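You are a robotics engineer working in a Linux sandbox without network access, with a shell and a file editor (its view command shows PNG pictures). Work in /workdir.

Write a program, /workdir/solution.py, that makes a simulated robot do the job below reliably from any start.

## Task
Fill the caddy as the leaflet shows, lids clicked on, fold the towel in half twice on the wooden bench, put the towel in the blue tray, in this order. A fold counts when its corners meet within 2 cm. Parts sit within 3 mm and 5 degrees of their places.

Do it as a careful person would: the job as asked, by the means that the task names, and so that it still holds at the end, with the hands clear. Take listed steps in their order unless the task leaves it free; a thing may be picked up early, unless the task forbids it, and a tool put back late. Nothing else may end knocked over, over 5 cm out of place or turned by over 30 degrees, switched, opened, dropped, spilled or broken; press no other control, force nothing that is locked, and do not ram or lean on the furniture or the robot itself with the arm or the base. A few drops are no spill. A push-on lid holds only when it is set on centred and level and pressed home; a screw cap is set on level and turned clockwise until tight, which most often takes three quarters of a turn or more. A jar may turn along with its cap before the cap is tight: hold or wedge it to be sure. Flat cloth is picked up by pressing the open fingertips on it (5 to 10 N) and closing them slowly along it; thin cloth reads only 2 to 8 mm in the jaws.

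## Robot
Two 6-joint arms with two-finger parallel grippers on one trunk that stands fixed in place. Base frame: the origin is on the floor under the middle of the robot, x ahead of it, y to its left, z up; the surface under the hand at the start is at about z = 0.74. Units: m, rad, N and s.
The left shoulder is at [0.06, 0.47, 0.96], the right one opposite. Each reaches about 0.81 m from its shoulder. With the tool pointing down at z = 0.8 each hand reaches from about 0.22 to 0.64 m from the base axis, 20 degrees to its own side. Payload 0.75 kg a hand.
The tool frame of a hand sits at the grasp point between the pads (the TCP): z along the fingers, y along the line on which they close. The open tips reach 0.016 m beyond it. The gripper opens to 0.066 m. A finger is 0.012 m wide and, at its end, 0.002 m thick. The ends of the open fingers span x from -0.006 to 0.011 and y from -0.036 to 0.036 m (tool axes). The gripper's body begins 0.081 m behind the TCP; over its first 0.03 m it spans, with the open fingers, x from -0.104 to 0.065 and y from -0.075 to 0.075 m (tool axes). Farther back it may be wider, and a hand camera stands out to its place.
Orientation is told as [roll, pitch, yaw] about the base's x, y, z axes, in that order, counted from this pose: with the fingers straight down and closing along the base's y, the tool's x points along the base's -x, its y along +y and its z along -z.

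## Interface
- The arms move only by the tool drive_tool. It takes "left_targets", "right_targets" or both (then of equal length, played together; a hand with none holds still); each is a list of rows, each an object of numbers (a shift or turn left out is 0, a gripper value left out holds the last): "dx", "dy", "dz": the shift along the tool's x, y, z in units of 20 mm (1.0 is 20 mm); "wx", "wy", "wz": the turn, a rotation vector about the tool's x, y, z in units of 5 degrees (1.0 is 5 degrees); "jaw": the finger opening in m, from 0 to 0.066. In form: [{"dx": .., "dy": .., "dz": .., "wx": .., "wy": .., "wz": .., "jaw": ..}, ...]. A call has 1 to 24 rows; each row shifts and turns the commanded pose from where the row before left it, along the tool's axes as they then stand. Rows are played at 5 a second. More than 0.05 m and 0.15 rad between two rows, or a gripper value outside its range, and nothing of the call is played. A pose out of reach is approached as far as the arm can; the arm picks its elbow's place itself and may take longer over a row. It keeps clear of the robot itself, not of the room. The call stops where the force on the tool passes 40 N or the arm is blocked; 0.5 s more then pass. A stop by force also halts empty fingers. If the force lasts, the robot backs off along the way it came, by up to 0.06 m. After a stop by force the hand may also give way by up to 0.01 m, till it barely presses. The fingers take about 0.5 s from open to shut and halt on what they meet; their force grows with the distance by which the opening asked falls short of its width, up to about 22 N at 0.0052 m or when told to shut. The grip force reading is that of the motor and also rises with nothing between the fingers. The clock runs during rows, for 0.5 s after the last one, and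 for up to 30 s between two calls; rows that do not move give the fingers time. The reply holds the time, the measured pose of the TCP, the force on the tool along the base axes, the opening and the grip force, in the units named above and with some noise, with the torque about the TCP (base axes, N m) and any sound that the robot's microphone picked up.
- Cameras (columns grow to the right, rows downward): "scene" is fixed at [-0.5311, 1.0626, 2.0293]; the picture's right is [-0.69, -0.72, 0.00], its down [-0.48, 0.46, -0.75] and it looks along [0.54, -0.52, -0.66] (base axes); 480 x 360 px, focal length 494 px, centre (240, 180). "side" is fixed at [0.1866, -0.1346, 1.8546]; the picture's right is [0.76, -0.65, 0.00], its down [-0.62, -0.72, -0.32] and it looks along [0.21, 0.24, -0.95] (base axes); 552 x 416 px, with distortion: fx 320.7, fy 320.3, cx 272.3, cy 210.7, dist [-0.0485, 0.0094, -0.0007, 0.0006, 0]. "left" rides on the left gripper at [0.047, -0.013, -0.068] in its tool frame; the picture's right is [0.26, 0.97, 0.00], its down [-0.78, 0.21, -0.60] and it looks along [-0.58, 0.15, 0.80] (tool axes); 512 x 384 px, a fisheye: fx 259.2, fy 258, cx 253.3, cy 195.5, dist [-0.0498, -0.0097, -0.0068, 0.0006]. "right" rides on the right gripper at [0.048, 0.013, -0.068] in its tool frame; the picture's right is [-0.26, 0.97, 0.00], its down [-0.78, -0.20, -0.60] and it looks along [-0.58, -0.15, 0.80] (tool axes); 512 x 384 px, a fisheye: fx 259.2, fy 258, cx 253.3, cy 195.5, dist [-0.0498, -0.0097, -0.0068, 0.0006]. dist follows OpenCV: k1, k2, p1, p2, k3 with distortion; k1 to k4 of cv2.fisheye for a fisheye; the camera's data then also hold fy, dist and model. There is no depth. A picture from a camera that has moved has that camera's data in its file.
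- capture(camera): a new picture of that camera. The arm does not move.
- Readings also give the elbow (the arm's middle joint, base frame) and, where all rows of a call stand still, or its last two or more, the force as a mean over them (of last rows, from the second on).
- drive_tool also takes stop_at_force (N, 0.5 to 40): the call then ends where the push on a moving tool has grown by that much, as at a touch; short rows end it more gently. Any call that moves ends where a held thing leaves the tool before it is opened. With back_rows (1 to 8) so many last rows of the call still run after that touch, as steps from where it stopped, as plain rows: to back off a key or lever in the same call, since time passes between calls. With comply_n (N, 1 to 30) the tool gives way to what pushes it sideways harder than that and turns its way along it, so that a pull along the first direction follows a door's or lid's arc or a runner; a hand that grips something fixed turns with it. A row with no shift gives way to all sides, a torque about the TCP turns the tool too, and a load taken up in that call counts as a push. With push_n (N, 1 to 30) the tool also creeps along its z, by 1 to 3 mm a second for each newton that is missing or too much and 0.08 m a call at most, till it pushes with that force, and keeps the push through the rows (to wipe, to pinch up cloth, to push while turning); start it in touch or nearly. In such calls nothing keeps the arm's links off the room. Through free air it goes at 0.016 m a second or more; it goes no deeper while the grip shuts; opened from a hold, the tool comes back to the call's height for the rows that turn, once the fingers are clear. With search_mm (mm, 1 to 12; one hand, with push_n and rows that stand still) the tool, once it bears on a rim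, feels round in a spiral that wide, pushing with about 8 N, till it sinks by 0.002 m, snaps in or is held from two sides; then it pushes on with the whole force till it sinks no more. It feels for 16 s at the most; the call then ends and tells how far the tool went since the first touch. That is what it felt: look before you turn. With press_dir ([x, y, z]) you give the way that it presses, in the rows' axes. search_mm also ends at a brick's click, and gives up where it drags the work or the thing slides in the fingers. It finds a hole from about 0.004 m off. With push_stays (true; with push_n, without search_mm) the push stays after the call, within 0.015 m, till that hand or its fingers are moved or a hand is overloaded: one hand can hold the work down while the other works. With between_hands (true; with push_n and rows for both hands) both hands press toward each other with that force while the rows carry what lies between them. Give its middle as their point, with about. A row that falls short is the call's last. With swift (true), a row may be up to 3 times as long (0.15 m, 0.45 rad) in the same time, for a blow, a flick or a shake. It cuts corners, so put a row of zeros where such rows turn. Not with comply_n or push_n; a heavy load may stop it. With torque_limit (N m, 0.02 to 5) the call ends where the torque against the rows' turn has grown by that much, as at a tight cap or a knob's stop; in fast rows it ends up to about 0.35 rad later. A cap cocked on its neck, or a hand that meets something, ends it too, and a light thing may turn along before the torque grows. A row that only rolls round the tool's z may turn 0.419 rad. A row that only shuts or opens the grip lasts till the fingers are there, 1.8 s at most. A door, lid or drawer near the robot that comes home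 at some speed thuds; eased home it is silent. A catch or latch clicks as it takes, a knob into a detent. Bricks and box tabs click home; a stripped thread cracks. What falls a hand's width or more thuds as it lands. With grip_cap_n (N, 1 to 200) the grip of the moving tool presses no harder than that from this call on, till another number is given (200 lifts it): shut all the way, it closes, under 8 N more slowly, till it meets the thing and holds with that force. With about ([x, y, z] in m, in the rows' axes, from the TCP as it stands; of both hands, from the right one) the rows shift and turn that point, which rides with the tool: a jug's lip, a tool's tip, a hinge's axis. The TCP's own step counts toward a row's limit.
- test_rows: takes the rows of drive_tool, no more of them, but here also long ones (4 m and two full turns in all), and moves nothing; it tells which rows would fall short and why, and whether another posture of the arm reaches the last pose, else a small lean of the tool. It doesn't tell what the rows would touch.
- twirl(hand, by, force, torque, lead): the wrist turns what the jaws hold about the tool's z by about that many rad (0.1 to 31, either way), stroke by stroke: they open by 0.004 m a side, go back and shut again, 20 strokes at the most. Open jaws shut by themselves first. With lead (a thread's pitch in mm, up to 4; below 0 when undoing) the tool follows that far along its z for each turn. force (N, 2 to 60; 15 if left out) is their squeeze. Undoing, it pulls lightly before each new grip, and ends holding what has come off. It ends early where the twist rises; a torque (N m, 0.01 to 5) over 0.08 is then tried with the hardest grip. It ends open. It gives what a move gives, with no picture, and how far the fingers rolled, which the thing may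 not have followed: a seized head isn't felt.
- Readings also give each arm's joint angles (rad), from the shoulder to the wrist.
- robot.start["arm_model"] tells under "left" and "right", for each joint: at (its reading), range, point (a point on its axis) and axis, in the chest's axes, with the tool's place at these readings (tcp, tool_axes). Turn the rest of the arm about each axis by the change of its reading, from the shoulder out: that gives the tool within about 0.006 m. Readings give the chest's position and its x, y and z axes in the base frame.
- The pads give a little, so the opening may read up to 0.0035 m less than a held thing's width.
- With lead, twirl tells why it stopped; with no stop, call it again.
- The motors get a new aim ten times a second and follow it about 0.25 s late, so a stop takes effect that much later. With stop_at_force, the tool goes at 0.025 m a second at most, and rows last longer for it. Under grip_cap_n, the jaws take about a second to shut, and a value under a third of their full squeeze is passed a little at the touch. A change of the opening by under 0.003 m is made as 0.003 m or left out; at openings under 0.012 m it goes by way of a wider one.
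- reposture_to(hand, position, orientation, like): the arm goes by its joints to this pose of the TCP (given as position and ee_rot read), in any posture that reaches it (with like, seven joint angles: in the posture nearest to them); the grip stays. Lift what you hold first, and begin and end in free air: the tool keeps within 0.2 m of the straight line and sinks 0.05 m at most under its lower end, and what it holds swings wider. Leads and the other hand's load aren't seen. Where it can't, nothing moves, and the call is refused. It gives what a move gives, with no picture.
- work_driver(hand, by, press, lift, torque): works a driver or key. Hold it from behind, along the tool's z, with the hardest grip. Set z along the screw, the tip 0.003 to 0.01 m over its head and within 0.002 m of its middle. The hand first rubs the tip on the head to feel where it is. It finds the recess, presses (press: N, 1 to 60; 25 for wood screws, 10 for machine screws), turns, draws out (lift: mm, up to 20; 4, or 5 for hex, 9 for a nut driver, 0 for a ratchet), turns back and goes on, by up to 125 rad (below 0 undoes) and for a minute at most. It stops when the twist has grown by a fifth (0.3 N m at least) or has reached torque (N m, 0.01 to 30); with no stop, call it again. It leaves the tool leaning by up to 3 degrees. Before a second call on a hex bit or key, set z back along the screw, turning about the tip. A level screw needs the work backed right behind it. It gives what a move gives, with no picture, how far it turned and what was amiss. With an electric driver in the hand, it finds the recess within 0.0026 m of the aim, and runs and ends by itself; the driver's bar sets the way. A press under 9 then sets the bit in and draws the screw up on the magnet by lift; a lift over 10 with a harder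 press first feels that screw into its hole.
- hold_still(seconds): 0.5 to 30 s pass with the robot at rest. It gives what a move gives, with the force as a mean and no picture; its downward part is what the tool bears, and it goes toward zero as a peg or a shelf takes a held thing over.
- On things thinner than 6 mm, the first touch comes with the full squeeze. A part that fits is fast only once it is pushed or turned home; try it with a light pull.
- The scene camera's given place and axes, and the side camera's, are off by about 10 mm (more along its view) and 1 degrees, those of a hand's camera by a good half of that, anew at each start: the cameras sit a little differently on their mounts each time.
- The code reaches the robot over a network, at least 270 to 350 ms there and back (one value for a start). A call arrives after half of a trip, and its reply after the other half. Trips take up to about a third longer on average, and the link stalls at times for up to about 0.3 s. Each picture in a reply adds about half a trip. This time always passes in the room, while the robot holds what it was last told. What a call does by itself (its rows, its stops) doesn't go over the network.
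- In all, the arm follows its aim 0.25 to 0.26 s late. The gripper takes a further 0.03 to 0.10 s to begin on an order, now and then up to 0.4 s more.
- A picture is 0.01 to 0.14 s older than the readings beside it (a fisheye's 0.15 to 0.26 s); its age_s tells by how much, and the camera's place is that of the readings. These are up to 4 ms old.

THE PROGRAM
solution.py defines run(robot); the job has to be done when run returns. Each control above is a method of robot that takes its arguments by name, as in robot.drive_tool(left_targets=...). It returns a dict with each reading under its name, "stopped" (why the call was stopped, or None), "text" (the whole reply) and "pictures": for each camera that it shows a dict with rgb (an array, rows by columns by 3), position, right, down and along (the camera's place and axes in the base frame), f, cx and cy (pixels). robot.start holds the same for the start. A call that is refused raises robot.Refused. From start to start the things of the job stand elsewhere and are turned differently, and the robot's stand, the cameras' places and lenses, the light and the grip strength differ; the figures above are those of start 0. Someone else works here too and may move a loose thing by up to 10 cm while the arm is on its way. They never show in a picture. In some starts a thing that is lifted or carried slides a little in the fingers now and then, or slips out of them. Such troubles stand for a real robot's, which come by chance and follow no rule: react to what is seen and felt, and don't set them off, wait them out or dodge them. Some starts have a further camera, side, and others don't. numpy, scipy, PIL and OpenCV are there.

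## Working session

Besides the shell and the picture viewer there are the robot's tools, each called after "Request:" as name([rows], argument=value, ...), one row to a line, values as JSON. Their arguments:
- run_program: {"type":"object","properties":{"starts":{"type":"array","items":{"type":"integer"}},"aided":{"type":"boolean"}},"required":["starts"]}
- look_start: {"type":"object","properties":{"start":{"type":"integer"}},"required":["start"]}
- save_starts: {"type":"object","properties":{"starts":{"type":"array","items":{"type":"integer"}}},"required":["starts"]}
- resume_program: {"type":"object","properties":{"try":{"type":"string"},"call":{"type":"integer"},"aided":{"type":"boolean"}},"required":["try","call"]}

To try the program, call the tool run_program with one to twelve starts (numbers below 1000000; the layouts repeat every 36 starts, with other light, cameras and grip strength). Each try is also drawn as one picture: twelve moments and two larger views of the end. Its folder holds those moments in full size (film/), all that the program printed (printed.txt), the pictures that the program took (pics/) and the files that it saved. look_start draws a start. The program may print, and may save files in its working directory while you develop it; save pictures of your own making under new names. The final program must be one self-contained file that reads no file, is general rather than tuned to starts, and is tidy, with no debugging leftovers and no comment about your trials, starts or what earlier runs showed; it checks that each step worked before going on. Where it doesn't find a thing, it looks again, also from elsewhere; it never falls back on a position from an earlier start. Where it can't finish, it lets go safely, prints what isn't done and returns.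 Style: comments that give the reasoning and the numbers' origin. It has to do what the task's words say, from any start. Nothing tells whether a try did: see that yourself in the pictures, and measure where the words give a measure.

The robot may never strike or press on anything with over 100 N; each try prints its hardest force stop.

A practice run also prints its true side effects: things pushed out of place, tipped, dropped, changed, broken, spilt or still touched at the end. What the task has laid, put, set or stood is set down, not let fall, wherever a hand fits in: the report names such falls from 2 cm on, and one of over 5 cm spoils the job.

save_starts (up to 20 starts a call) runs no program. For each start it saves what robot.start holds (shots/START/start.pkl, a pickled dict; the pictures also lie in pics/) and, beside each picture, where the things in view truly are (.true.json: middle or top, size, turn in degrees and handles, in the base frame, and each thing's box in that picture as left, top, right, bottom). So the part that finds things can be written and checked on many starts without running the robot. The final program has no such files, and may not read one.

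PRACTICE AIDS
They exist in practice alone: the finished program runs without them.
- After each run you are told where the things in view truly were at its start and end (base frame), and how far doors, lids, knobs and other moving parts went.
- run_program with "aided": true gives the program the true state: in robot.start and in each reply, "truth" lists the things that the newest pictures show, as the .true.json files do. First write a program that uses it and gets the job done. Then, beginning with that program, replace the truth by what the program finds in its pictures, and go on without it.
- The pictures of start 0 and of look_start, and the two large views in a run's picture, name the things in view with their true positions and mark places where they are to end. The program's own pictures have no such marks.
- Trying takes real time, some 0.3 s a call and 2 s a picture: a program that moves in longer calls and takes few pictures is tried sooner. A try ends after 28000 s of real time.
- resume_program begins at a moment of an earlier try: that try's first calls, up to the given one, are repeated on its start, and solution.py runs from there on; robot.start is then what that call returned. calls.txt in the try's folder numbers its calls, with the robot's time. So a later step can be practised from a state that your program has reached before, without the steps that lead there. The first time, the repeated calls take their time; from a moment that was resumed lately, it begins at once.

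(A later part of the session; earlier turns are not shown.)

```bash
cd /workdir; cat src/i_run.py; cat src/h_caddy.py; wc -l src/*
```

```text
# ---------------------------------------------------------------- the job

def let_go(rig, filler):
    """Sets down what the hands hold and takes them up, clear of the work."""
    try:
        if filler.item:
            filler.put_down()
        arms = [arm for arm in rig.arms if arm.jaw < 0.001 and not filler.item]     # shut on the towel
        if arms:
            rig.play({arm: arm.path(holding(arm, at_height(arm.goal[0], BENCH_Z + 0.035), arm.goal[1]), step=0.012)
                      for arm in arms}, free=False)
            release_cloth(rig, arms)
        rig.play({arm: arm.path(holding(arm, at_height(arm.goal[0], max(arm.goal[0][2], 0.95)), arm.goal[1]), step=0.015)
                  for arm in rig.arms})
    except (Trouble, rig.robot.Refused) as trouble:
        print(f'The hands could not be cleared: {trouble}.')


def run(robot):
    rig = Rig(robot)
    filler = Filler(rig)
    undone = ['filling the caddy', 'the first fold', 'the second fold', 'putting the towel in the tray']
    try:
        filler.fill()
        undone.pop(0)
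        ends, tray = first_fold(rig, filler.caddy)
        undone.pop(0)
        packet, corners_meet = second_fold(rig, draw_aside(rig, ends, tray))
        undone.pop(0)
        put_in_tray(rig, packet, tray)
        print('Done: the caddy is filled and the folded towel lies in the tray.' if corners_meet else
              "The caddy is filled and the towel is in the tray, but the second fold's corners were not seen to meet.")
    except (Trouble, robot.Refused) as trouble:
        print(f"Stopped, as {trouble}. Not done: {', '.join(undone)}.")
        let_go(rig, filler)


# ---------------------------------------------------------------- room for the left hand

GRIP_POINT = np.array([0.003, 0, 0.008])    # the middle of the pads, in tool axes
# Boxes round the gripper's body (tool axes, mm): its rail, the bracket across it, the camera, the motor and wrist.
BODY = np.array([[[-30, -75, -111], [30, 75, -74]], [[-104, -30, -140], [65, 30, -81]],
                 [[35, -28, -95], [65, 3, -60]], [[-45, -45, -240], [45, 45, -111]]]) / 1000


def grip_pose(point, yaw, lean):
    axes = tool_axes(yaw, lean)
    return point - axes @ GRIP_POINT, axes


def yaw_of(axes):
    return angle_of(axes[:, 1]) - 90 * DEG


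def hand_gap(points, opening):
    """How far these points (tool axes) are from the hand."""
    body = np.maximum(np.maximum(BODY[:, 0] - points[:, None], points[:, None] - BODY[:, 1]), 0)
    x, y, z = points[:, 0], np.abs(points[:, 1]) - opening / 2, points[:, 2]
    levels, *bounds = FINGER[::-1].T / 1000
    x0, x1, y0, y1 = (np.interp(z, levels, bound) for bound in bounds)
    finger = np.maximum([np.maximum(x0 - x, x - x1), np.maximum(y0 - y, y - y1), z - TIP], 0)
    return np.minimum(np.linalg.norm(body, axis=2).min(1), np.linalg.norm(finger, axis=0))


def surfaces(things):
    return np.vstack([thing.world(thing.hull()) for thing in things])


def room(pose, opening, points, rise=0.0):
    """The least gap from the hand to these points or the bench, in this pose and on the way up from it."""
    position, axes = pose
    points = points[np.linalg.norm((points - position)[:, :2], axis=1) < 0.22] - position
    points = np.vstack([points - UP * z for z in np.arange(0, rise + 1e-6, 0.012)])
    lowest = position[2] + (BODY * axes[2]).min(1).sum(1).min()
    return hand_gap(points @ axes, opening).min(initial=lowest - BENCH_Z)


def reaches(arm, position, axes, spare=SPARE_REACH):
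    """Whether the arm gets to this pose with its elbow up, its wrist well bent and no joint near its end."""
    if arm.spare_reach(position, axes) < spare:
        return False
    wrist = position - axes[:, 2] * arm.hand_length - arm.shoulder
    bearing = angle_of(wrist)
    joints, reached = arm.solve(position, axes, np.array([-bearing, 0.4, 1.4, 0, 1.2, wrap(yaw_of(axes) - bearing)]))
    return (reached and math.hypot(*wrist[:2]) > 0.13 and joints[4] > 0.2 and abs(joints[3]) < 1.1
            and (arm.limits[2:, 0] + 0.12 < joints[2:]).all() and (joints[2:] < arm.limits[2:, 1] - 0.12).all()
            and not arm.meets_body(joints))


def best_yaw(arm, point, lean, usual, opening, points, rise, spare=SPARE_REACH):
    """The most room that the hand can have at this point, up to 10 mm, and the yaw nearest the usual one for it."""
    best = -1.0, None
    for aside in sorted(range(-170, 181, 10), key=abs):
        if best[0] >= 0.010 - abs(aside) * 2e-5:
            break
        position, axes = grip_pose(point, usual + aside * DEG, lean)
        merit = min(room((position, axes), opening, points, rise), 0.010) - abs(aside) * 2e-5
        if merit > best[0] and reaches(arm, position + UP * rise, axes, spare - 0.01) and reaches(arm, position, axes, spare):
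            best = merit, usual + aside * DEG
    return best


def way_over(arm, pose, points, below):
    """Poses that lead up and across to over this one, clear of the points. The load hangs so far below the TCP."""
    (start, first), (end, last) = arm.goal, pose
    # The wrist cannot roll past the way that points back at the shoulder, so it turns the other way round.
    bearings = [angle_of(position - arm.shoulder) for position in (start, end)]
    yaws = [bearing + wrap(yaw_of(axes) - bearing) for bearing, axes in zip(bearings, (first, last))]
    tilts = [turn_of(about_z(-yaw) @ axes @ TOOL_DOWN) for yaw, axes in zip(yaws, (first, last))]
    way = []
    for t in np.linspace(0, 1, 9):
        axes = about_z(yaws[0] + (yaws[1] - yaws[0]) * t) @ turn(tilts[0] + (tilts[1] - tilts[0]) * t) @ TOOL_DOWN
        way.append((start + (end - start) * t, axes))
    under = np.any([np.linalg.norm((points - position)[:, :2], axis=1) < 0.06 for position, _ in way], 0)
    level = min(max(start[2], end[2], points[under, 2].max(initial=BENCH_Z) + below + 0.018), 1.06)
    while level < 1.05 and min(room((at_height(position, level), axes), OPEN, points) for position, axes in way) < 0.015:
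        level += 0.015
    poses = []
    for position, axes in way:
        position = at_height(position, level)
        while arm.spare_reach(position, axes) < 0.002:      # higher up the arm reaches less far
            position = position - unit((position - arm.shoulder) * [1, 1, 0]) * 0.003
        poses.append((position, axes))
    return poses


# ---------------------------------------------------------------- what goes where

class Item:
    """A step of the leaflet: the part, the hole that it goes to, and how it is held and set."""

    def __init__(self, name, outline, colour, hole, grip, rise=0.0, entry=Caddy.TOP - Caddy.FLOOR):
        self.part = Part(name, outline, colour)
        self.place = Caddy.HOLES[hole] + UP * rise    # its foot when home, in the caddy's axes
        self.grip = grip        # the pads hold it this far over its foot
        self.entry = entry      # it starts to enter the hole, or to go over the neck, this far from home
        self.is_lid = rise > 0
        self.wide, self.loose = 2 * self.part.radius + 0.018, 2 * self.part.radius + 0.007    # to take it, to let it go
        self.rise = self.part.height - grip + 0.025     # so much higher, the fingertips are clear of it
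        self.home = False

    def fills(self, opening):
        return -0.004 < opening - 2 * self.part.radius < 0.002     # the pads give a little


def leaflet_steps():
    """As the leaflet shows them, with the label in front: bottles at the back, shakers, then red and blue lids."""
    return ([Item('syrup bottle', BOTTLE, 'orange', 0, 0.062), Item('oil bottle', BOTTLE, 'yellow', 1, 0.062),
             Item('sugar shaker', SHAKER, 'white', 2, 0.040), Item('cocoa shaker', SHAKER, 'brown', 3, 0.040)]
            + [Item('bottle lid', BOTTLE_LID, 'red', hole, 0.020, 0.0893, 0.0112) for hole in (0, 1)]
            + [Item('shaker lid', SHAKER_LID, 'blue', hole, 0.0115, 0.0561, 0.008) for hole in (2, 3)])


def label_share(view, caddy, others):
    """How much of the caddy's front is white where the label belongs; None if the view doesn't show that."""
    points = caddy.world([[-caddy.HALF, y, z] for y in np.linspace(-0.04, 0.04, 15) for z in (0.012, 0.017, 0.022)])
    eye = view.camera.position
    pixels = view.camera.project(points)
    shown = (sample(view.clear, pixels, cv2.BORDER_CONSTANT) > 0.99) & unblocked(points, eye, others, 0.003)
    if caddy.local(eye)[0] > -caddy.HALF or np.linalg.norm(pixels[21] - pixels[23]) < 2.0 or shown.mean() < 0.4:
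        return None
    # The sides lie in shadow, so it is told by its want of colour and not by its brightness.
    return np.mean(sample(view.tint[..., 0], pixels[shown]) < 0.06)


# ---------------------------------------------------------------- filling the caddy

# The left hand's lookouts over the parts: place, yaw and lean. All are above the leaflet's ridge.
PART_LOOKOUTS = [((0.54, 0.46, 1.04), 0, 20), ((0.46, 0.50, 1.03), 0, 0), ((0.28, 0.46, 1.03), 0, 0)]
MORE_LOOKOUTS = [((0.40, 0.32, 1.03), 40, 0), ((0.56, 0.34, 1.04), 30, 15), ((0.55, 0.58, 1.04), -30, 15),
                 ((0.38, 0.60, 1.03), -30, 0)]
# Leans for a grip, best first, and the reach to be spared with each. The farthest parts need the last ones.
LEANS = ([(lean * DEG, SPARE_REACH) for lean in (15, 20, 25, 10, 30, 35, 5, 0, 40, 45, 50)]
         + [(lean * DEG, 0.004) for lean in (35, 40, 45, 50, 55, 60)])
UPRIGHT = (0.012, 0.012, 1e-4)      # how far a standing part may seem to be tilted, by the camera's error (rad)
PARTS_AREA = np.array([0.54, 0.42, BENCH_Z]), (0.36, 0.30)     # the bench's left half: middle and half sizes


class Astray(Trouble):
    """Something isn't where it was last seen: a new look may help."""


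class Filler:
    """The left hand's work on the caddy, and what it knows of the things there."""

    def __init__(self, rig):
        self.rig, self.arm, self.items = rig, rig.left, leaflet_steps()
        self.caddy = self.leaflet = None
        self.oriented = False               # whether the caddy's front is known
        self.loose = {}                     # item -> its part where it stands on the bench
        self.item = self.held = None        # what is in the hand, and its part in the tool's axes

    # -------- the things

    def things(self, but=None):
        return [*filter(None, [self.caddy, self.leaflet]), *(part for item, part in self.loose.items() if item is not but)]

    @property
    def load(self):
        """The held part where it now is."""
        return self.held.at(self.arm.position + self.arm.axes @ self.held.foot, self.arm.axes @ self.held.axes)

    @load.setter
    def load(self, part):
        self.held = part.at((part.foot - self.arm.position) @ self.arm.axes, self.arm.axes.T @ part.axes)

    def look_out(self, lookouts):
        views = []
        for place, yaw, lean in lookouts:
            self.move((np.array(place), tool_axes(yaw * DEG, lean * DEG)), rest=2)
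            self.rig.robot.tag='parts'  #D
            views.append(self.rig.look(self.arm))
            if self.item:
                views[-1].hide(surfaces([self.load]))
        return views

    def find_all(self, views):
        """Looks for the caddy and the loose parts in these views. True if all of them are there."""
        middle, slack = PARTS_AREA
        guess = either(self.caddy, FilledCaddy(Caddy(middle), [])).at(middle - AHEAD * 0.1)
        caddy = find_block(views, guess, (0.26, 0.24), 42 * DEG)
        if caddy is None:
            return False
        self.caddy, self.loose = caddy, {}
        wanted = [item for item in self.items if not item.home and item is not self.item]
        # White is the least telling paint, so the sugar comes after all that has a white label.
        for item in sorted(wanted, key=lambda item: (item.is_lid, item.part.colour == 'white')):
            part = find_part(views, item.part, self.things(), middle, slack)
            if part:
                self.loose[item] = part
        return len(self.loose) == len(wanted)

    def look_over(self, views=()):
        """Finds everything anew, from above."""
        self.rise()
        views = [*views, *self.look_out(PART_LOOKOUTS)]
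        if not self.find_all(views):
            self.find_all(views + self.look_out(MORE_LOOKOUTS))
        for t in self.things(): tell(self.rig,'found',t,0,self.rig.robot.truth)  #D

    def find_front(self):
        """Turns the caddy's axes so that the label is in front, looking at one side after the other."""
        if self.caddy is None:
            raise Astray('the caddy is nowhere to be seen')
        for quarter in (0, 2, 1, 3):
            bearing = angle_of(self.caddy.axes[:, 0]) + quarter * 90 * DEG
            caddy, share = self.caddy.at(self.caddy.foot, about_z(bearing)), None
            for aslant in (0, 45, -45, 60, -60):
                yaw, back = bearing + aslant * DEG, 0.05 + abs(aslant) / 900
                pose = grip_pose(at_height(caddy.world([-caddy.HALF, 0, 0]) - along(yaw) * back, 0.93), yaw, 10 * DEG)
                if share is None and reaches(self.arm, *pose) and room(pose, OPEN, surfaces(self.things())) > 0.02:
                    self.travel(pose)
                    self.rig.robot.tag='label'  #D
                    view, others = self.rig.look(self.arm), list(self.loose.values())
                    found, agrees = fit(view, caddy, others, (0.004, 0.004, 0.002), (0.01, 0.01, 0.02))
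                    share = label_share(view, found, others) if agrees > 0.55 else None
                    print('label',quarter,aslant,agrees,share)  #D
            if either(share, 0.0) > 0.4:
                self.caddy, self.oriented = caddy, True
                return
        raise Astray("the caddy's label is nowhere to be seen")

    # -------- moving

    def move(self, *poses, **options):
        self.follow(self.arm.path(*poses, **options))

    def follow(self, rows, free=True):
        arm, item = self.arm, self.item
        done = self.rig.play({arm: rows}, free)
        if item and not item.fills(arm.opening):
            show(self.rig,arm,'LOST')  #D
            self.item = self.held = None
            self.rig.grip([arm], [item.wide] * 3)
            raise Astray(f'the {item.part.name} slipped out of the fingers')
        if not done and 'out of reach' not in self.rig.text:
            raise Astray('the left hand met something')

    def travel(self, pose, jaw=None):
        below = -(self.arm.axes @ self.held.foot)[2] if self.item else TIP
        poses = way_over(self.arm, pose, surfaces(self.things()), below)
        self.move(*poses, pose, step=0.03, jaw=jaw, rest=2)

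    def rise(self):
        """Goes straight up, over everything on the bench."""
        position, axes = self.arm.goal
        if position[2] < 1.0:
            self.move(way_over(self.arm, (at_height(position, 1.02), axes), np.zeros((0, 3)), 0)[-1], rest=0)

    def sink(self, pose, heights):
        """Comes down to so high over the pose, step by step.

        A joint that turns back sticks for 2 to 4 mm, but steps that all go down bring the miss under 1 mm.
        """
        for height in heights:
            for _ in range(3):
                self.move((pose[0] + UP * height, pose[1]), step=0.012)
                if self.arm.position[2] < pose[0][2] + height * 1.2 + 0.0018:
                    break

    def press(self, pose, height, push=0.0):
        """Takes the load down to so high over the pose, where it may meet something. Returns how high it stays."""
        end = pose[0] + UP * height, pose[1]
        self.follow(self.arm.path(end, step=0.005, rest=0) + [(*end, 0.0, push)] * (2 if push else 1), free=False)
        print('   press',round(height,4),push,((self.load.foot-pose[0]-pose[1]@self.held.foot)*1000).round(1),self.arm.force,self.arm.opening)  #D
        return (self.load.foot - pose[0] - pose[1] @ self.held.foot)[2]

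    def holding_over(self, foot, yaw):
        """The pose with this yaw in which the held part stands upright on that foot."""
        axes = tool_axes(yaw, self.lean)
        axes = turn(np.cross(axes @ self.held.axes[:, 2], UP)) @ axes
        return foot - axes @ self.held.foot, axes

    @property
    def lean(self):
        return math.asin(-self.held.axes[0, 2])

    # -------- taking a part

    def set_yaw(self, item, lean):
        """Room and yaw for setting the item in. The camera is best on the caddy's front side, over the low shakers."""
        point = self.caddy.world(item.place) + UP * item.grip
        others = [thing for thing in self.things(item) if thing is not self.caddy] + self.caddy.pieces()
        others = [thing for thing in others if np.linalg.norm((thing.foot - point)[:2]) > 0.01]     # but the lid's vessel
        return best_yaw(self.arm, point, lean, angle_of(self.caddy.axes[:, 0]), item.loose, surfaces(others), 0.06)

    def plan_grip(self, item):
        """Yaw and lean for taking the item, and whether it can go into the caddy in that grip."""
        arm, point, points = self.arm, self.loose[item].world(UP * item.grip), surfaces(self.things(item))
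        plans = []
        for lean, spare in LEANS:
            gap, yaw = best_yaw(arm, point, lean, angle_of(point - arm.shoulder), item.wide, points, item.rise, spare)
            if yaw is None:
                continue
            gap -= abs(lean - LEANS[0][0]) * 0.003
            strain = max(0.0, SPARE_REACH - arm.spare_reach(*grip_pose(point, yaw, lean)))
            plans.append((0.4 * (gap - strain / 5), yaw, lean, False))      # a second grip has to win some room
            if gap > 0.003 and lean < 36 * DEG:
                plans.append((min(gap, self.set_yaw(item, lean)[0] + 0.003), yaw, lean, True))
                if plans[-1][0] > 0.008:
                    break
        if not plans:
            raise Trouble(f'the {item.part.name} is out of reach')
        return max(plans)[1:]

    def pick_up(self, item, yaw, lean):
        part, others = self.loose[item], self.things(item)
        above = grip_pose(part.foot + UP * (item.grip + item.rise), yaw, lean)
        self.travel(above, item.wide)
        self.rig.robot.tag='above'  #D
        view = self.rig.look(self.arm)
        part, agrees = max((fit(view, part, others, (slack, slack, 0.003), UPRIGHT) for slack in (0.004, 0.008)),
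                           key=lambda pair: pair[1])
        tell(self.rig,'above',part,agrees)  #D
        if agrees < 0.58:   # two thirds or more of a part's edges show where it is, half at most where it isn't
            raise Astray(f'the {part.name} has moved')
        for heights in ((0.012, 0.005, 0.0), (0.025, 0.012, 0.005, 0.0), (0.025, 0.012, 0.005, 0.0)):
            self.sink(grip_pose(part.foot + UP * item.grip, yaw, lean), heights)
            self.rig.robot.tag='at'  #D
            part, agrees = fit(self.rig.look(self.arm), part, others, (0.002, 0.002, 0.0015), UPRIGHT)
            tell(self.rig,'at',part,agrees)  #D
            if agrees < 0.5:
                raise Astray(f'the {part.name} has moved')
            self.load = part
            miss = self.held.world(UP * item.grip) - GRIP_POINT
            print('   grip miss',(miss*1000).round(1))  #D
            if (np.abs(miss) < [0.002, 0.0035, 0.0028]).all():
                break
        else:
            raise Astray(f'the fingers do not get round the {part.name}')
        self.rig.grip([self.arm], [item.loose - 0.003, 0, 0, 0])
        self.item, self.held = item, self.held.at(self.held.foot - [0, miss[1], 0])     # the pads centre it
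        del self.loose[item]
        self.move((self.arm.goal[0] + UP * 0.02, None), step=0.01)

    def release(self):
        item, self.item, self.held = self.item, None, None
        self.rig.grip([self.arm], [item.loose] * 3)
        self.move((self.arm.goal[0] + UP * item.rise, None), step=0.015)

    def see_load(self, view):
        """Measures how the part sits in the fingers: it may have slid down or swung between the pads."""
        arm = self.arm
        fits = [fit(view, self.load, [], (0.002 * size, 0.0005, 0.003 * size), (0.012, 0.04 * size, 1e-4), arm.axes,
                    arm.position + arm.axes @ GRIP_POINT) for size in (1, 3)]
        part, agrees = fits[1] if fits[1][1] > fits[0][1] + 0.08 else fits[0]
        tell(self.rig,'held',part,agrees); before=self.held  #D
        if agrees > 0.45:
            self.load = part
        print('    slid',((self.held.foot-before.foot)*1000).round(1),round(self.lean/DEG,1),[round(f[1],2) for f in fits])  #D

    def put_down(self):
        """Stands the held part on the nearest free spot of the bench that is within easy reach."""
        arm, item, points = self.arm, self.item, surfaces(self.things())
        # The towel lies right of y = 0.31; the bench's left edge is 0.65 m from its middle.
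        spots = np.mgrid[0.32:0.66:0.02, 0.35:self.rig.bench[1] + 0.60:0.02, BENCH_Z:1].reshape(3, -1).T
        gaps = np.array([np.linalg.norm((points - spot)[:, :2], axis=1).min() for spot in spots])
        for spot in spots[np.argsort(np.linalg.norm(spots - self.load.foot, axis=1) + 8 * np.maximum(0.055 - gaps, 0))]:
            gap, yaw = best_yaw(arm, spot + UP * item.grip, self.lean, angle_of(spot - arm.shoulder), item.wide, points, 0.06)
            if gap > 0.006:
                break
        else:
            raise Trouble(f'there is no room to put the {item.part.name} down')
        self.travel(self.holding_over(spot + UP * 0.03, yaw))
        self.rig.robot.tag='park'  #D
        self.see_load(self.rig.look(arm))
        pose = self.holding_over(spot, yaw)
        self.sink(pose, (0.016, 0.010))
        for height in (0.004, 0.0, -0.004, -0.008):     # the bench's height is known to some 5 mm only
            if self.press(pose, height) > height + 0.0025:
                break
        self.loose[item] = item.part.at(at_height(self.load.foot, BENCH_Z))
        self.press(pose, (self.load.foot - spot)[2])
        self.release()

    # -------- setting it in

    def sight(self, slack):
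        """Where the held part's foot belongs. One picture shows both, so the camera's own error drops out."""
        item, view = self.item, self.rig.look(self.arm)
        self.see_load(view)
        others = [self.load, *self.loose.values()]
        caddy, whole = fit(view, self.caddy, others, slack, (0.012, 0.012, 0.025))
        tell(self.rig,'caddy',caddy,whole)  #D
        # The parts have a millimetre of play in their holes, so the one thing that takes the load is fitted alone.
        place = caddy.world(item.place)
        base, *rest = sorted(caddy.pieces(), key=lambda thing: np.linalg.norm((thing.foot - place)[:2]))
        swing = 1e-4 if item.is_lid else 0.01
        found, agrees = fit(view, base, rest + others, (0.001,) * 3, (0.008, 0.008, swing), pivot=place)
        tell(self.rig,'vessel',found,agrees)  #D
        if whole < 0.42 or max(whole, agrees) < 0.56:      # in the wrong place, half of the edges agree at most
            raise Astray('the caddy has moved')
        print('   off',((self.load.foot-place)*1000).round(1),'place',place)  #D
        return caddy, found.world(base.local(place)) if agrees > 0.5 else place

    def enter(self, place, yaw, aside):
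        """Starts the part into its hole or over its neck. Returns the pose in which it is home, or None if it catches."""
        item = self.item
        # The arm gives outward when it presses, so an aim 1 mm inward is the middle of what goes in.
        aim = place - unit((place - self.arm.shoulder) * [1, 1, 0]) * 0.001 + aside
        pose = self.holding_over(aim, yaw)
        for _ in range(3):
            self.sink(pose, item.entry + np.array([0.009, 0.006, 0.003]))
            print('   gate',((self.load.foot-aim-UP*item.entry)*1000).round(1))  #D
            if np.linalg.norm((self.load.foot - aim)[:2]) < 0.0012:
                break
        depth = min(0.005, item.entry / 2)
        self.press(pose, item.entry - 0.001)
        return pose if self.press(pose, item.entry - depth) < item.entry - depth / 2 else None

    def push_home(self, pose):
        """True once a lid has clicked, which takes 6 to 16 N, or a vessel stands on its hole's floor."""
        if not self.item.is_lid:
            self.press(pose, 0.005)
            for push in (2, 6):
                if self.press(pose, 0.0, push) < 0.003:
                    return True
            # Close to its own body the robot holds the hand back. What is well in its hole slides home by itself.
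            return self.arm.force[2] < 6 and self.press(pose, 0.0) < 0.010
        for push in (4, 10, 16, 22):
            if 'snap' not in self.rig.text:
                self.press(pose, 0.0, push)
        return 'snap' in self.rig.text

    def check_home(self, item, place):
        self.rig.robot.tag='after'  #D
        part, agrees = fit(self.rig.look(self.arm), item.part.at(place), self.things(), (0.004, 0.004, 0.003), UPRIGHT)
        tell(self.rig,'after',part,agrees)  #D
        if agrees < 0.45:
            raise Astray(f'the {part.name} has not stayed in its place')
        item.home = True
        self.caddy.inside = self.caddy.inside + [item.part.at(item.place)]

    def set_in(self):
        item = self.item
        gap, yaw = self.set_yaw(item, self.lean)
        print('set',gap,yaw and np.degrees(yaw))  #D
        if gap < 0.001:
            return self.put_down()
        # The first look is from over everything in the caddy, in case that has been moved.
        self.caddy = self.caddy.at(at_height(self.caddy.foot, BENCH_Z))
        place = self.caddy.world(item.place)
        level = max(place[2] + item.entry + 0.035, surfaces([self.caddy])[:, 2].max() + 0.018)
        self.travel(self.holding_over(at_height(place, level), yaw))
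        self.rig.robot.tag='over'  #D
        caddy, place = self.sight((0.006, 0.006, 0.003))
        self.caddy = caddy.at(caddy.foot, about_z(angle_of(caddy.axes[:, 0])))
        for attempt in range(6):
            self.sink(self.holding_over(place + UP * item.entry, yaw), (0.022, 0.013))
            caddy, place = self.sight((0.004, 0.004, 0.002))
            # A picture tells little of the distance, so the height stays as first seen.
            self.caddy = caddy.at(at_height(caddy.foot, self.caddy.foot[2]), about_z(angle_of(caddy.axes[:, 0])))
            pose = self.enter(place, yaw, along(attempt * 2.4) * 0.0012 * (attempt > 1))
            if pose and self.push_home(pose):
                self.press(pose, (self.load.foot - place)[2])   # eases off, so that the hand doesn't jerk on opening
                self.release()
                return self.check_home(item, place)
            print('CAUGHT')  #D
            self.follow(self.arm.path((self.arm.goal[0] + UP * (item.entry + 0.01 - (self.load.foot - place)[2]), None),
                                      step=0.008), free=False)
        self.put_down()

    # -------- the whole step

    def keep_trying(self, step, done):
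        """Repeats the step until it is done, looking everything over whenever something has gone astray."""
        trouble = None
        for _ in range(8):
            try:
                if trouble:
                    self.look_over()
                    trouble = None
                step()
            except Astray as error:
                print('ASTRAY',error)  #D
                trouble = error
            if done():
                return
        raise either(trouble, Trouble('a part does not go home'))

    def bring(self, item):
        if self.item is None:
            if item not in self.loose:
                raise Astray(f'the {item.part.name} is nowhere to be seen')
            yaw, lean, direct = self.plan_grip(item)
            print('plan',item.part.name,self.loose[item].foot,round(yaw/DEG),round(lean/DEG),direct,self.rig.robot.last['t'])  #D
            self.pick_up(item, yaw, lean)
            if not direct:
                return self.put_down()
        self.set_in()

    def get_bearings(self, views):
        """Finds the leaflet, the caddy and the parts, and which way round the caddy stands."""
        self.leaflet = find_block(views, Leaflet(self.rig.bench + [0.2, 0.02, 0]), (0.15, 0.2), 21 * DEG)
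        self.look_over(views[::2])
        self.keep_trying(self.find_front, lambda: self.oriented)

    def fill(self):
        self.get_bearings(survey(self.rig))
        for item in self.items:
            self.keep_trying(lambda: self.bring(item), lambda: item.home)
        self.rise()
   515 src/a_base.py
   107 src/b_calib.py
   261 src/c_shapes.py
    70 src/d_find.py
   127 src/e_clothsee.py
    67 src/f_cloth.py
   284 src/g_towel.py
   507 src/h_caddy.py
    37 src/i_run.py
  1975 total
```

```bash
cd /workdir; cat src/a_base.py
```

```text
import copy
import functools
import math

import cv2
import numpy as np
from scipy.optimize import least_squares
from scipy.spatial.transform import Rotation

DEG = math.pi / 180
UP = np.array([0.0, 0.0, 1.0])
BENCH_Z = 0.74
OPEN = 0.066    # widest opening of the jaws
TIP = 0.016     # the fingertips reach this far beyond the TCP
TOOL_DOWN = np.diag([-1.0, 1.0, -1.0])
SIDE = {'left': 1, 'right': -1}


class Trouble(Exception):
    """A step cannot be finished; the text says why."""


# ---------------------------------------------------------------- geometry

def turn(vector):
    return cv2.Rodrigues(np.array(vector, float))[0]


def turns(vectors):
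    return Rotation.from_rotvec(vectors).as_matrix()


def turn_of(matrix):
    return Rotation.from_matrix(matrix).as_rotvec()


def about_z(angle):
    return turn(UP * angle)


def along(angle):
    return np.array([math.cos(angle), math.sin(angle), 0.0])


def angle_of(vector):
    return math.atan2(vector[1], vector[0])


def wrap(angle, period=2 * math.pi):
    return (angle + period / 2) % period - period / 2


def unit(vector):
    return vector / (np.linalg.norm(vector, axis=-1, keepdims=True) + 1e-12)


def either(found, expected):
    return expected if found is None else found


def at_height(point, z):
    return np.array([point[0], point[1], z])


def tool_axes(yaw=0.0, lean=0.0, towards=None):
    """Fingers down and turned by yaw, then leaned so that they point towards that bearing."""
    towards = yaw if towards is None else towards
    return turn(np.cross(along(towards), UP) * lean) @ about_z(yaw) @ TOOL_DOWN


def between(first, last, count, jaw):
    """So many rows (position, axes, jaw) that lead evenly from one pose to the other."""
    twist = turn_of(last[1] @ first[1].T)
    return [(first[0] + (last[0] - first[0]) * t, turn(twist * t) @ first[1], jaw)
            for t in np.arange(1, count + 1) / count]


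class Camera:
    """A hand camera (OpenCV's fisheye model) at a place."""

    def __init__(self, lens, position, axes):
        self.lens, self.position, self.axes = lens, position, axes
        self.focal = np.array([lens['f'], lens['fy']])
        self.centre = np.array([lens['cx'], lens['cy']])

    def moved(self, shift=0.0, twist=(0.0, 0.0, 0.0)):
        return Camera(self.lens, self.position + shift, turn(twist) @ self.axes)

    def _stretch(self, angle):
        square, k = np.minimum(angle, 1.35) ** 2, self.lens['dist']   # the series fails past 1.35 rad
        return 1 + square * (k[0] + square * (k[1] + square * (k[2] + square * k[3])))

    def project(self, points):
        local = (points - self.position) @ self.axes
        radius = np.hypot(local[..., 0], local[..., 1]) + 1e-12
        angle = np.arctan2(radius, local[..., 2])
        return local[..., :2] * (angle * self._stretch(angle) / radius)[..., None] * self.focal + self.centre

    def rays(self, pixels):
        flat = (np.asarray(pixels, float) - self.centre) / self.focal
        angle = radius = np.linalg.norm(flat, axis=-1, keepdims=True) + 1e-12
        for _ in range(10):
            angle = radius / self._stretch(angle)
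        return np.concatenate([flat * np.sin(angle) / radius, np.cos(angle)], -1) @ self.axes.T

    def on_plane(self, pixels, z=BENCH_Z):
        rays = self.rays(pixels)
        return self.position + rays * (z - self.position[2]) / np.minimum(rays[..., 2:], -1e-3)


def sample(image, pixels, border=cv2.BORDER_REPLICATE):
    """The image's values at these pixel places (any array of them), interpolated."""
    flat = np.asarray(pixels, np.float32).reshape(-1, 2)
    count = len(flat)
    rows = np.resize(flat, (count // 1000 + 1, 1000, 2))    # remap takes under 32767 a side
    values = cv2.remap(image, rows, None, cv2.INTER_LINEAR, borderMode=border)
    return values.reshape(-1, *image.shape[2:])[:count].reshape(pixels.shape[:-1] + image.shape[2:])


def fill_hull(mask, pixels, value=1):
    corners = np.round(np.clip(pixels, -3000, 3000) * 8).astype(np.int32).reshape(-1, 2)
    cv2.fillConvexPoly(mask, cv2.convexHull(corners), value, shift=3)


def grow(mask, pixels):
    """The mask widened by so many pixels, or narrowed if the number is negative."""
    disc = cv2.getStructuringElement(cv2.MORPH_ELLIPSE, (2 * abs(pixels) + 1,) * 2)
    return (cv2.dilate if pixels > 0 else cv2.erode)(mask.astype(np.uint8), disc) > 0


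# ---------------------------------------------------------------- the gripper as its own camera sees it

def finger_edges():
    """Points and directions along the outline of the open fingers' ends, and each one's side."""
    corners = np.array([[[8.61, 1, 16], [14.67, 14.03, -14]],       # mm, tool axes, from the pad's face;
                        [[8.61, 0, 16], [-1.31, 0, 16]],            # measured in the hand cameras' pictures
                        [[-1.31, 0, 16], [-11.78, 2.75, -14]]]) / 1000 + [0, OPEN / 2, 0]
    steps = np.linspace(0.15, 0.85, 9)[:, None]
    points = np.vstack([a + (b - a) * steps for a, b in corners])
    ways = np.repeat(unit(corners[:, 1] - corners[:, 0]) * [[-1], [1], [1]], len(steps), 0)
    mirror = [1, -1, 1]
    return np.vstack([points * mirror, points]), np.vstack([ways * mirror, ways]), np.repeat([-1, 1], len(points))


def find_mount(picture, side):
    """The camera's true place on the gripper (tool axes), from the black fingers' outline."""
    axes = np.array([[0.256 * side, 0.967, 0], [-0.776, 0.205 * side, -0.596], [-0.576, 0.153 * side, 0.803]]).T
    told = Camera(picture, np.array([0.0475, -0.0126 * side, -0.0685]), Rotation.from_matrix(axes).as_matrix())
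    light = cv2.GaussianBlur(picture['rgb'].astype(np.float32), (0, 0), 0.7).max(-1)
    points, ways, sides = finger_edges()

    def outline(x):
        camera = told.moved(x[:3], x[3:])
        pixels = camera.project(points)
        tangent = unit(camera.project(points + ways * 1e-3) - pixels)
        return pixels, tangent[:, ::-1] * [-1, 1] * sides[:, None]

    # Mounts are off by 5 mm or so, which is many pixels at this range: search a grid first.
    grid = np.mgrid[-20:21:2, -20:21:2, -24:25:3].reshape(3, -1).T / 1000
    normals = outline(np.zeros(6))[1][::2]
    pixels = told.project(points[::2] - grid[:, None])
    soft = np.log(cv2.GaussianBlur(light, (0, 0), 1.5) + 15)
    contrast = sample(soft, pixels + 4 * normals) - sample(soft, pixels - 4 * normals)
    x = np.r_[grid[np.argmax(contrast.sum(1))], 0, 0, 0]
    for span in (8, 4, 2):
        pixels, normals = outline(x)
        steps = np.arange(-span - 1.5, span + 1.51, 0.25)
        profile = sample(light, pixels[:, None] + normals[:, None] * steps[:, None])
        rise = (profile[:, 6:] - profile[:, :-6]) / (profile[:, :-6] + 60) ** 0.3
        found = pixels + normals * steps[3:-3][np.argmax(rise, 1), None]
        x = least_squares(lambda x: np.r_[((outline(x)[0] - found) * normals).sum(1), x[:3] * 43, x[3:] * 250],
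                          x, loss='soft_l1', x_scale=1e-3).x
    return told.moved(x[:3], x[3:])


# Sections through a finger from its tip back: z, x from and to, y from and to (mm, from the pad's face).
FINGER = np.array([[16, -1.5, 8.7, 0, 1.5], [-14, -12, 14.8, 2, 14.2], [-42, -21, 25, 5, 29], [-70, -30, 27, 8, 40]])


def finger_sections(opening):
    """Corners of the sections of both fingers (finger, section, corner, xyz) in tool axes."""
    one = np.array([[[x, y + opening * 500, z] for x in (x0, x1) for y in (y0, y1)] for z, x0, x1, y0, y1 in FINGER])
    return np.array([one, one * [1, -1, 1]]) / 1000


def hidden_pixels(mount, opening, shape):
    """Where a hand camera sees its own fingers, or nothing as the lens's circle ends."""
    mask = np.zeros(shape, np.uint8)
    for finger in finger_sections(opening):
        for a, b in zip(finger, finger[1:]):
            for t in (0, 0.25, 0.5, 0.75):
                fill_hull(mask, mount.project(np.vstack([a + (b - a) * t, a + (b - a) * (t + 0.25)])))
    rows, columns = np.indices(shape)
    return (mask > 0) | (np.hypot(columns - mount.centre[0], rows - mount.centre[1]) > 0.96 * mount.focal[0])


# ---------------------------------------------------------------- the arms

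# Friction holds a joint until its command is this far ahead (measured by stepping to and fro).
PLAY = np.array([0.27, 0.40, 0.30, 0.08, 0.06, 0.22]) * DEG
SHOULDER_PLAY = 1.25 * DEG      # for each metre of reach, as the shoulder's friction grows with its load
STIFFNESS = np.array([250, 250, 227, 100, 70, 70])    # N m per rad, measured by pressing on the bench
LOWEST_ELBOW = np.array([0.302, 0.047])     # out and up from the shoulder at that joint's end (from the arm's model)
FOREARM = 0.30
SPARE_REACH = 0.018     # kept for droop and control


def camera_place(picture):
    axes = np.array([picture['right'], picture['down'], picture['along']]).T
    return np.array(picture['position']), Rotation.from_matrix(axes).as_matrix()


def step_between(first, second):
    """The shift and the turn from one pose to the other, in the axes of the first."""
    return first[1].T @ (second[0] - first[0]), turn_of(first[1].T @ second[1])


def as_row(shift, twist):
    return dict(zip(('dx', 'dy', 'dz', 'wx', 'wy', 'wz'), map(float, (*(shift / 0.02), *(twist / (5 * DEG))))))


class Arm:
    """One arm: its kinematics, its last readings and what is known about their error."""

    def __init__(self, robot, name):
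        start = robot.start
        self.robot, self.name, self.side = robot, name, SIDE[name]
        self.shoulder = np.array([0.06, 0.47 * self.side, 0.96])
        model = start['arm_model'][name]
        self.real = [i for i, axis in enumerate(model['axis']) if np.linalg.norm(axis) > 0.5]   # one is a dummy
        self.joint_axes, self.joint_points, self.zero, self.limits = (
            np.array(model[key], float)[self.real] for key in ('axis', 'point', 'at', 'range'))
        chest = np.array(start['chest position'])
        self.joint_points += chest
        self.tool = np.array(model['tcp']) + chest, Rotation.from_matrix(np.array(model['tool_axes']).T).as_matrix()
        self.hand_length = np.linalg.norm(np.cross(self.tool[0] - self.joint_points[4], self.joint_axes[4]))
        self.mount = find_mount(start['pictures'][name], self.side)
        self.wrist_error = np.zeros(3)
        self.wood = None
        self.read(start)
        position, axes = camera_place(start['pictures'][name])
        self.from_camera = axes.T @ (self.reading[0] - position), axes.T @ self.reading[1]
        self.jaw, self.droop = OPEN, np.zeros(6)
        self.halt()
        self.command = self.reading[0], TOOL_DOWN    # the hands start out told to point straight down

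    def read(self, reply):
        def value(key):
            return np.array(reply[f'{self.name}_{key}'], float)
        self.reading = value('position'), Rotation.from_euler('xyz', value('ee_rot')).as_matrix() @ TOOL_DOWN
        self.joints, self.force = value('joint angles')[self.real], value('contact_force')
        self.opening = float(value('opening'))

    def read_camera(self, picture):
        """A picture tells the newest pose; the arm creeps on for a moment after a move."""
        position, axes = camera_place(picture)
        self.reading = position + axes @ self.from_camera[0], axes @ self.from_camera[1]

    def forward(self, joints):
        """The tool's position, axes and Jacobian at these joint angles."""
        axes, shift, spins, pivots = np.eye(3), np.zeros(3), [], []
        for axis, point, angle in zip(self.joint_axes, self.joint_points, joints - self.zero):
            spins.append(axes @ axis)
            pivots.append(axes @ point + shift)
            step = turn(axis * angle)
            shift, axes = shift + axes @ (point - step @ point), axes @ step
        position = axes @ self.tool[0] + shift
        return position, axes @ self.tool[1], np.vstack([np.cross(spins, position - pivots).T, np.array(spins).T])

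    def inverse(self, position, axes, joints):
        """Joint angles near the given ones for this pose, and whether they reach it."""
        for _ in range(30):
            here, facing, jacobian = self.forward(joints)
            error = np.r_[position - here, turn_of(axes @ facing.T)]
            if np.abs(error).max() < 2e-5:
                return joints, True
            step = np.linalg.solve(jacobian.T @ jacobian + 1e-5 * np.eye(6), jacobian.T @ error)
            joints = joints + step / max(1.0, np.abs(step).max() / 0.4)
        return joints, False

    def wrist_axes(self, joints):
        return self.forward(joints)[2][3:, 3:].T

    def skew(self, joints):
        """The turn from the read to the true tool axes. It acts like offsets of the three wrist joints."""
        first, second, third = map(turn, self.wrist_axes(joints) * self.wrist_error[:, None])
        return first @ second @ third

    @property
    def position(self):
        return self.reading[0]

    @property
    def axes(self):
        return self.skew(self.joints) @ self.reading[1]

    def solve(self, position, axes, joints):
        """The joint readings at which the tool truly has this pose, and whether the arm gets there."""
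        for _ in range(2):
            joints, reached = self.inverse(position, self.skew(joints).T @ axes, joints)
        return joints, reached

    def spare_reach(self, position, axes):
        """How much farther out the wrist could go than it is in this true pose."""
        skew = about_z(angle_of(position - self.shoulder) - angle_of(self.position - self.shoulder))
        skew = skew @ self.skew(self.joints) @ skew.T
        wrist = position - skew.T @ axes[:, 2] * self.hand_length - self.shoulder
        wrist = np.array([math.hypot(*wrist[:2]), wrist[2]])
        if angle_of(wrist) > angle_of(LOWEST_ELBOW):
            return np.linalg.norm(LOWEST_ELBOW) + FOREARM - np.linalg.norm(wrist)
        return FOREARM - np.linalg.norm(wrist - LOWEST_ELBOW) if wrist[0] > LOWEST_ELBOW[0] else FOREARM

    def leaned(self, position, axes, way=None):
        """These axes, with the fingers leaned along that way (or outward) just enough to reach the position."""
        way = unit((position - self.shoulder) * [1, 1, 0]) if way is None else way
        for lean in np.arange(0, 60 * DEG, DEG):
            leaning = turn(np.cross(way, UP) * lean) @ axes
            if self.spare_reach(position, leaning) >= SPARE_REACH:
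                break
        return leaning

    def row(self, position, axes, jaw, push=0.0):
        """The drive_tool row to this true pose, pressing down with so many newtons.

        The command leads each joint by its friction, its droop and what it gives under the push.
        """
        joints, _ = self.solve(position, axes, self.aim)
        play = np.maximum(PLAY, np.eye(6)[1] * SHOULDER_PLAY * math.hypot(*(position - self.shoulder)[:2]))
        self.lead = np.clip(self.lead + 20 * (joints - self.aim), -play, play)
        jacobian = self.forward(joints)[2]
        extra = jacobian @ (self.lead + self.droop - push * jacobian[2] / STIFFNESS)
        steps = step_between(self.command, (position + extra[:3], turn(extra[3:]) @ self.skew(joints).T @ axes))
        # A row may step 0.05 m and 0.15 rad; what is left over goes into the next one.
        shift, twist = (step / max(1.0, np.linalg.norm(step) / most) for step, most in zip(steps, (0.049, 0.147)))
        self.command = self.command[0] + self.command[1] @ shift, self.command[1] @ turn(twist)
        self.aim, self.goal, self.jaw = joints, (position, axes), jaw
        return {**as_row(shift, twist), 'jaw': float(jaw)}

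    def meets_body(self, joints):
        """Whether the robot keeps the hand out of this posture, or out of a press from it, to spare its own body."""
        position, axes, _ = self.forward(joints)
        if position[0] > 0.30:
            return False
        poses = [self.command, (np.array([0.36, position[1], 0.95]), axes), (position - [0.009, 0, 0.01], axes)]
        rows = [as_row(*step_between(*pair)) for pair in zip(poses, poses[1:])]
        return "robot's body" in self.robot.test_rows(**{f'{self.name}_targets': rows})['text']

    def learn_droop(self):
        """In free air, whatever the joints miss their aim by is droop, unless the robot has cut a command short."""
        joints, _ = self.inverse(*self.reading, self.joints)
        missed = self.droop + self.aim - joints
        self.droop, self.aim = np.clip(missed, -3 * DEG, 3 * DEG), joints
        if (missed != self.droop).any():
            extra = self.forward(joints)[2] @ (self.lead + self.droop)
            self.command = self.reading[0] + extra[:3], turn(extra[3:]) @ self.reading[1]

    def halt(self):
        """After a stop the robot takes the measured pose as its command."""
        self.command, self.goal, self.lead = self.reading, (self.position, self.axes), np.zeros(6)
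        self.aim, _ = self.inverse(*self.reading, self.joints)

    def path(self, *poses, step=0.035, jaw=None, rest=1):
        """Rows (position, axes, jaw) straight on through these poses; axes of None stay as they are."""
        position, axes = self.goal
        rows = []
        for target, facing in poses:
            twist = np.zeros(3) if facing is None else turn_of(facing @ axes.T)
            count = max(1, math.ceil(np.linalg.norm(target - position) / step), math.ceil(np.linalg.norm(twist) / 0.11))
            rows += between((position, axes), (target, turn(twist) @ axes), count, self.jaw if jaw is None else jaw)
            position, axes, _ = rows[-1]
        return rows + rows[-1:] * rest


# ---------------------------------------------------------------- pictures

def wood_colour(colours):
    """The yellowest of the common colours on the bench: the towel, tray and leaflet are all bluer than wood."""
    blues = np.arange(-1.2, 0.4, 0.01)
    shares = np.array([np.mean(np.abs(colours[:, 1] - blue) < 0.05) for blue in blues])
    first = np.argmax(shares > min(0.12, 0.9 * shares.max()))
    blue = blues[first + np.argmax(shares[first:first + 15])]
    return np.median(colours[np.abs(colours[:, 1] - blue) < 0.08], 0)


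class View:
    """A hand camera's picture with the arm's state at that moment.

    Its tint holds log(R/G), log(B/G) and the mean log brightness, all relative to the bench's wood,
    so that they don't depend on the light or on the camera's colour cast.
    """

    def __init__(self, arm, picture):
        self.arm, self.joints, self.reading, self.opening = arm, arm.joints, arm.reading, arm.opening
        self.rgb = picture['rgb']
        self.hidden = hidden_pixels(arm.mount, arm.opening, self.rgb.shape[:2])
        self.place(arm.axes)
        logs = np.log(cv2.GaussianBlur(self.rgb.astype(np.float32), (0, 0), 0.8) + 8)
        colours = np.dstack([logs[..., 0] - logs[..., 1], logs[..., 2] - logs[..., 1], logs.mean(-1)])
        if arm.wood is None:
            bench = self.camera.project(np.mgrid[0.3:0.8:0.005, -0.58:0.6:0.005, BENCH_Z:1].reshape(3, -1).T)
            shown = sample((~self.hidden).astype(np.float32), bench, cv2.BORDER_CONSTANT) > 0.99
            arm.wood = wood_colour(sample(colours, bench[shown]))
        self.wood = arm.wood
        for width in (1.3, 1.0, 0.7):
            near = colours[(np.abs(colours - self.wood) < np.array([0.09, 0.15, 0.45]) * width).all(-1) & ~self.hidden]
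            if len(near) > 3000:
                self.wood = np.median(near, 0)
        self.tint = (colours - self.wood).astype(np.float32)

    def place(self, axes):
        self.axes = axes
        mount = self.arm.mount
        self.camera = Camera(mount.lens, self.reading[0] + axes @ mount.position, axes @ mount.axes)

    def hide(self, points):
        """Leaves out what lies behind the thing that these points span."""
        mask = self.hidden.astype(np.uint8)
        fill_hull(mask, self.camera.project(points))
        self.hidden = mask > 0

    def clear(self):
        """1 where an edge can be measured: away from the fingers and the picture's rim."""
        return np.pad(~grow(self.hidden, 3)[3:-3, 3:-3], 3).astype(np.float32)

    def smooth(self):
        return cv2.GaussianBlur(self.rgb.astype(np.float32), (0, 0), 0.7)

    def contrast(self):
        """The colour gradient's products xx, xy and yy, scaled so that faint edges count nearly as much as hard ones."""
        soft = cv2.GaussianBlur(self.smooth, (0, 0), 1.0)
        down, right = np.gradient(soft, axis=(0, 1))
        tensor = np.dstack([(a * b).sum(-1) for a, b in ((right, right), (right, down), (down, down))])
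        return tensor * self.clear[..., None] / (np.sqrt(tensor[..., :1] + tensor[..., 2:]) + 3) ** 1.3

    def paints(self):
        """For each paint, 1 where it shows and -1 where it doesn't. The limits hold 98 in 100 of its pixels."""
        red, blue, light = np.moveaxis(self.tint, -1, 0)
        warm = (red > 0.14) & (red < 0.55)
        rules = {'red': red > 0.55,
                 'blue': (red < -0.12) & (blue > 0.58),
                 'yellow': (np.abs(red) < 0.14) & (blue < -0.65) & (light > -1.2),
                 'orange': warm & (blue < -0.8) & (light > blue - 0.05),
                 'brown': warm & (blue < -0.25) & (light < np.minimum(blue - 0.05, -0.8)),
                 'white': (red > -0.36) & (red < -0.03) & (blue > 0.12) & (blue < 0.55) & (light > -0.9),
                 'caddy': (red + 0.27 * blue > 0.07) & (red < 0.4) & (np.abs(blue) < 0.5) & (light < 0.05),
                 'hollow': light < cv2.GaussianBlur(light, (0, 0), 14) - 0.1,
                 'wood': self.is_wood()}
        return {paint: np.where(rule, 1.0, -1.0) for paint, rule in rules.items()}

    def is_wood(self):
        red, blue, light = np.moveaxis(self.tint, -1, 0)
        return (np.abs(red) < 0.085) & (np.abs(blue) < 0.17) & (np.abs(light) < 0.6) & ~self.hidden

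    def at(self, points, image):
        """What this image of the view holds where these points show; 0 where they cannot be seen."""
        image = np.where(self.hidden if image.ndim == 2 else self.hidden[..., None], 0, image).astype(np.float32)
        return sample(image, self.camera.project(points), cv2.BORDER_CONSTANT)


# ---------------------------------------------------------------- the robot

class Rig:
    """The robot's controls, in true poses."""

    def __init__(self, robot):
        self.robot = robot
        self.left, self.right = self.arms = [Arm(robot, name) for name in SIDE]
        self.text = ''

    def call(self, control, **arguments):
        reply = getattr(self.robot, control)(**arguments)
        for arm in self.arms:
            arm.read(reply)
        self.text += reply['text']
        return reply

    def play(self, paths, free=True, **options):
        """Plays the arms' paths together. False if the robot stopped short."""
        self.text = ''
        length = max(map(len, paths.values()))
        for first in range(0, length, 24):
            rows = {f'{arm.name}_targets': [arm.row(*path[min(i, len(path) - 1)])
                                            for i in range(first, min(first + 24, length))]
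                    for arm, path in paths.items()}
            if self.call('drive_tool', **rows, **options)['stopped'] or 'out of reach' in self.text:
                for arm in paths:
                    arm.halt()
                return False
        if free:
            for arm in paths:
                arm.learn_droop()
        return True

    def move(self, arm, *poses, step=0.035, jaw=None, rest=1, **options):
        return self.play({arm: arm.path(*poses, step=step, jaw=jaw, rest=rest)}, **options)

    def grip(self, arms, openings):
        """Works the fingers through these openings while the arms stay as they are. False if cut short."""
        self.text = ''
        rows = [{'jaw': float(jaw)} for jaw in openings]
        stopped = self.call('drive_tool', **{f'{arm.name}_targets': rows for arm in arms})['stopped']
        for arm in arms:
            arm.jaw = rows[-1]['jaw']
            if stopped:
                arm.halt()
        return not stopped

    def look(self, arm):
        picture = self.robot.capture(camera=arm.name)['pictures'][arm.name]
        arm.read_camera(picture)
        return View(arm, picture)
```

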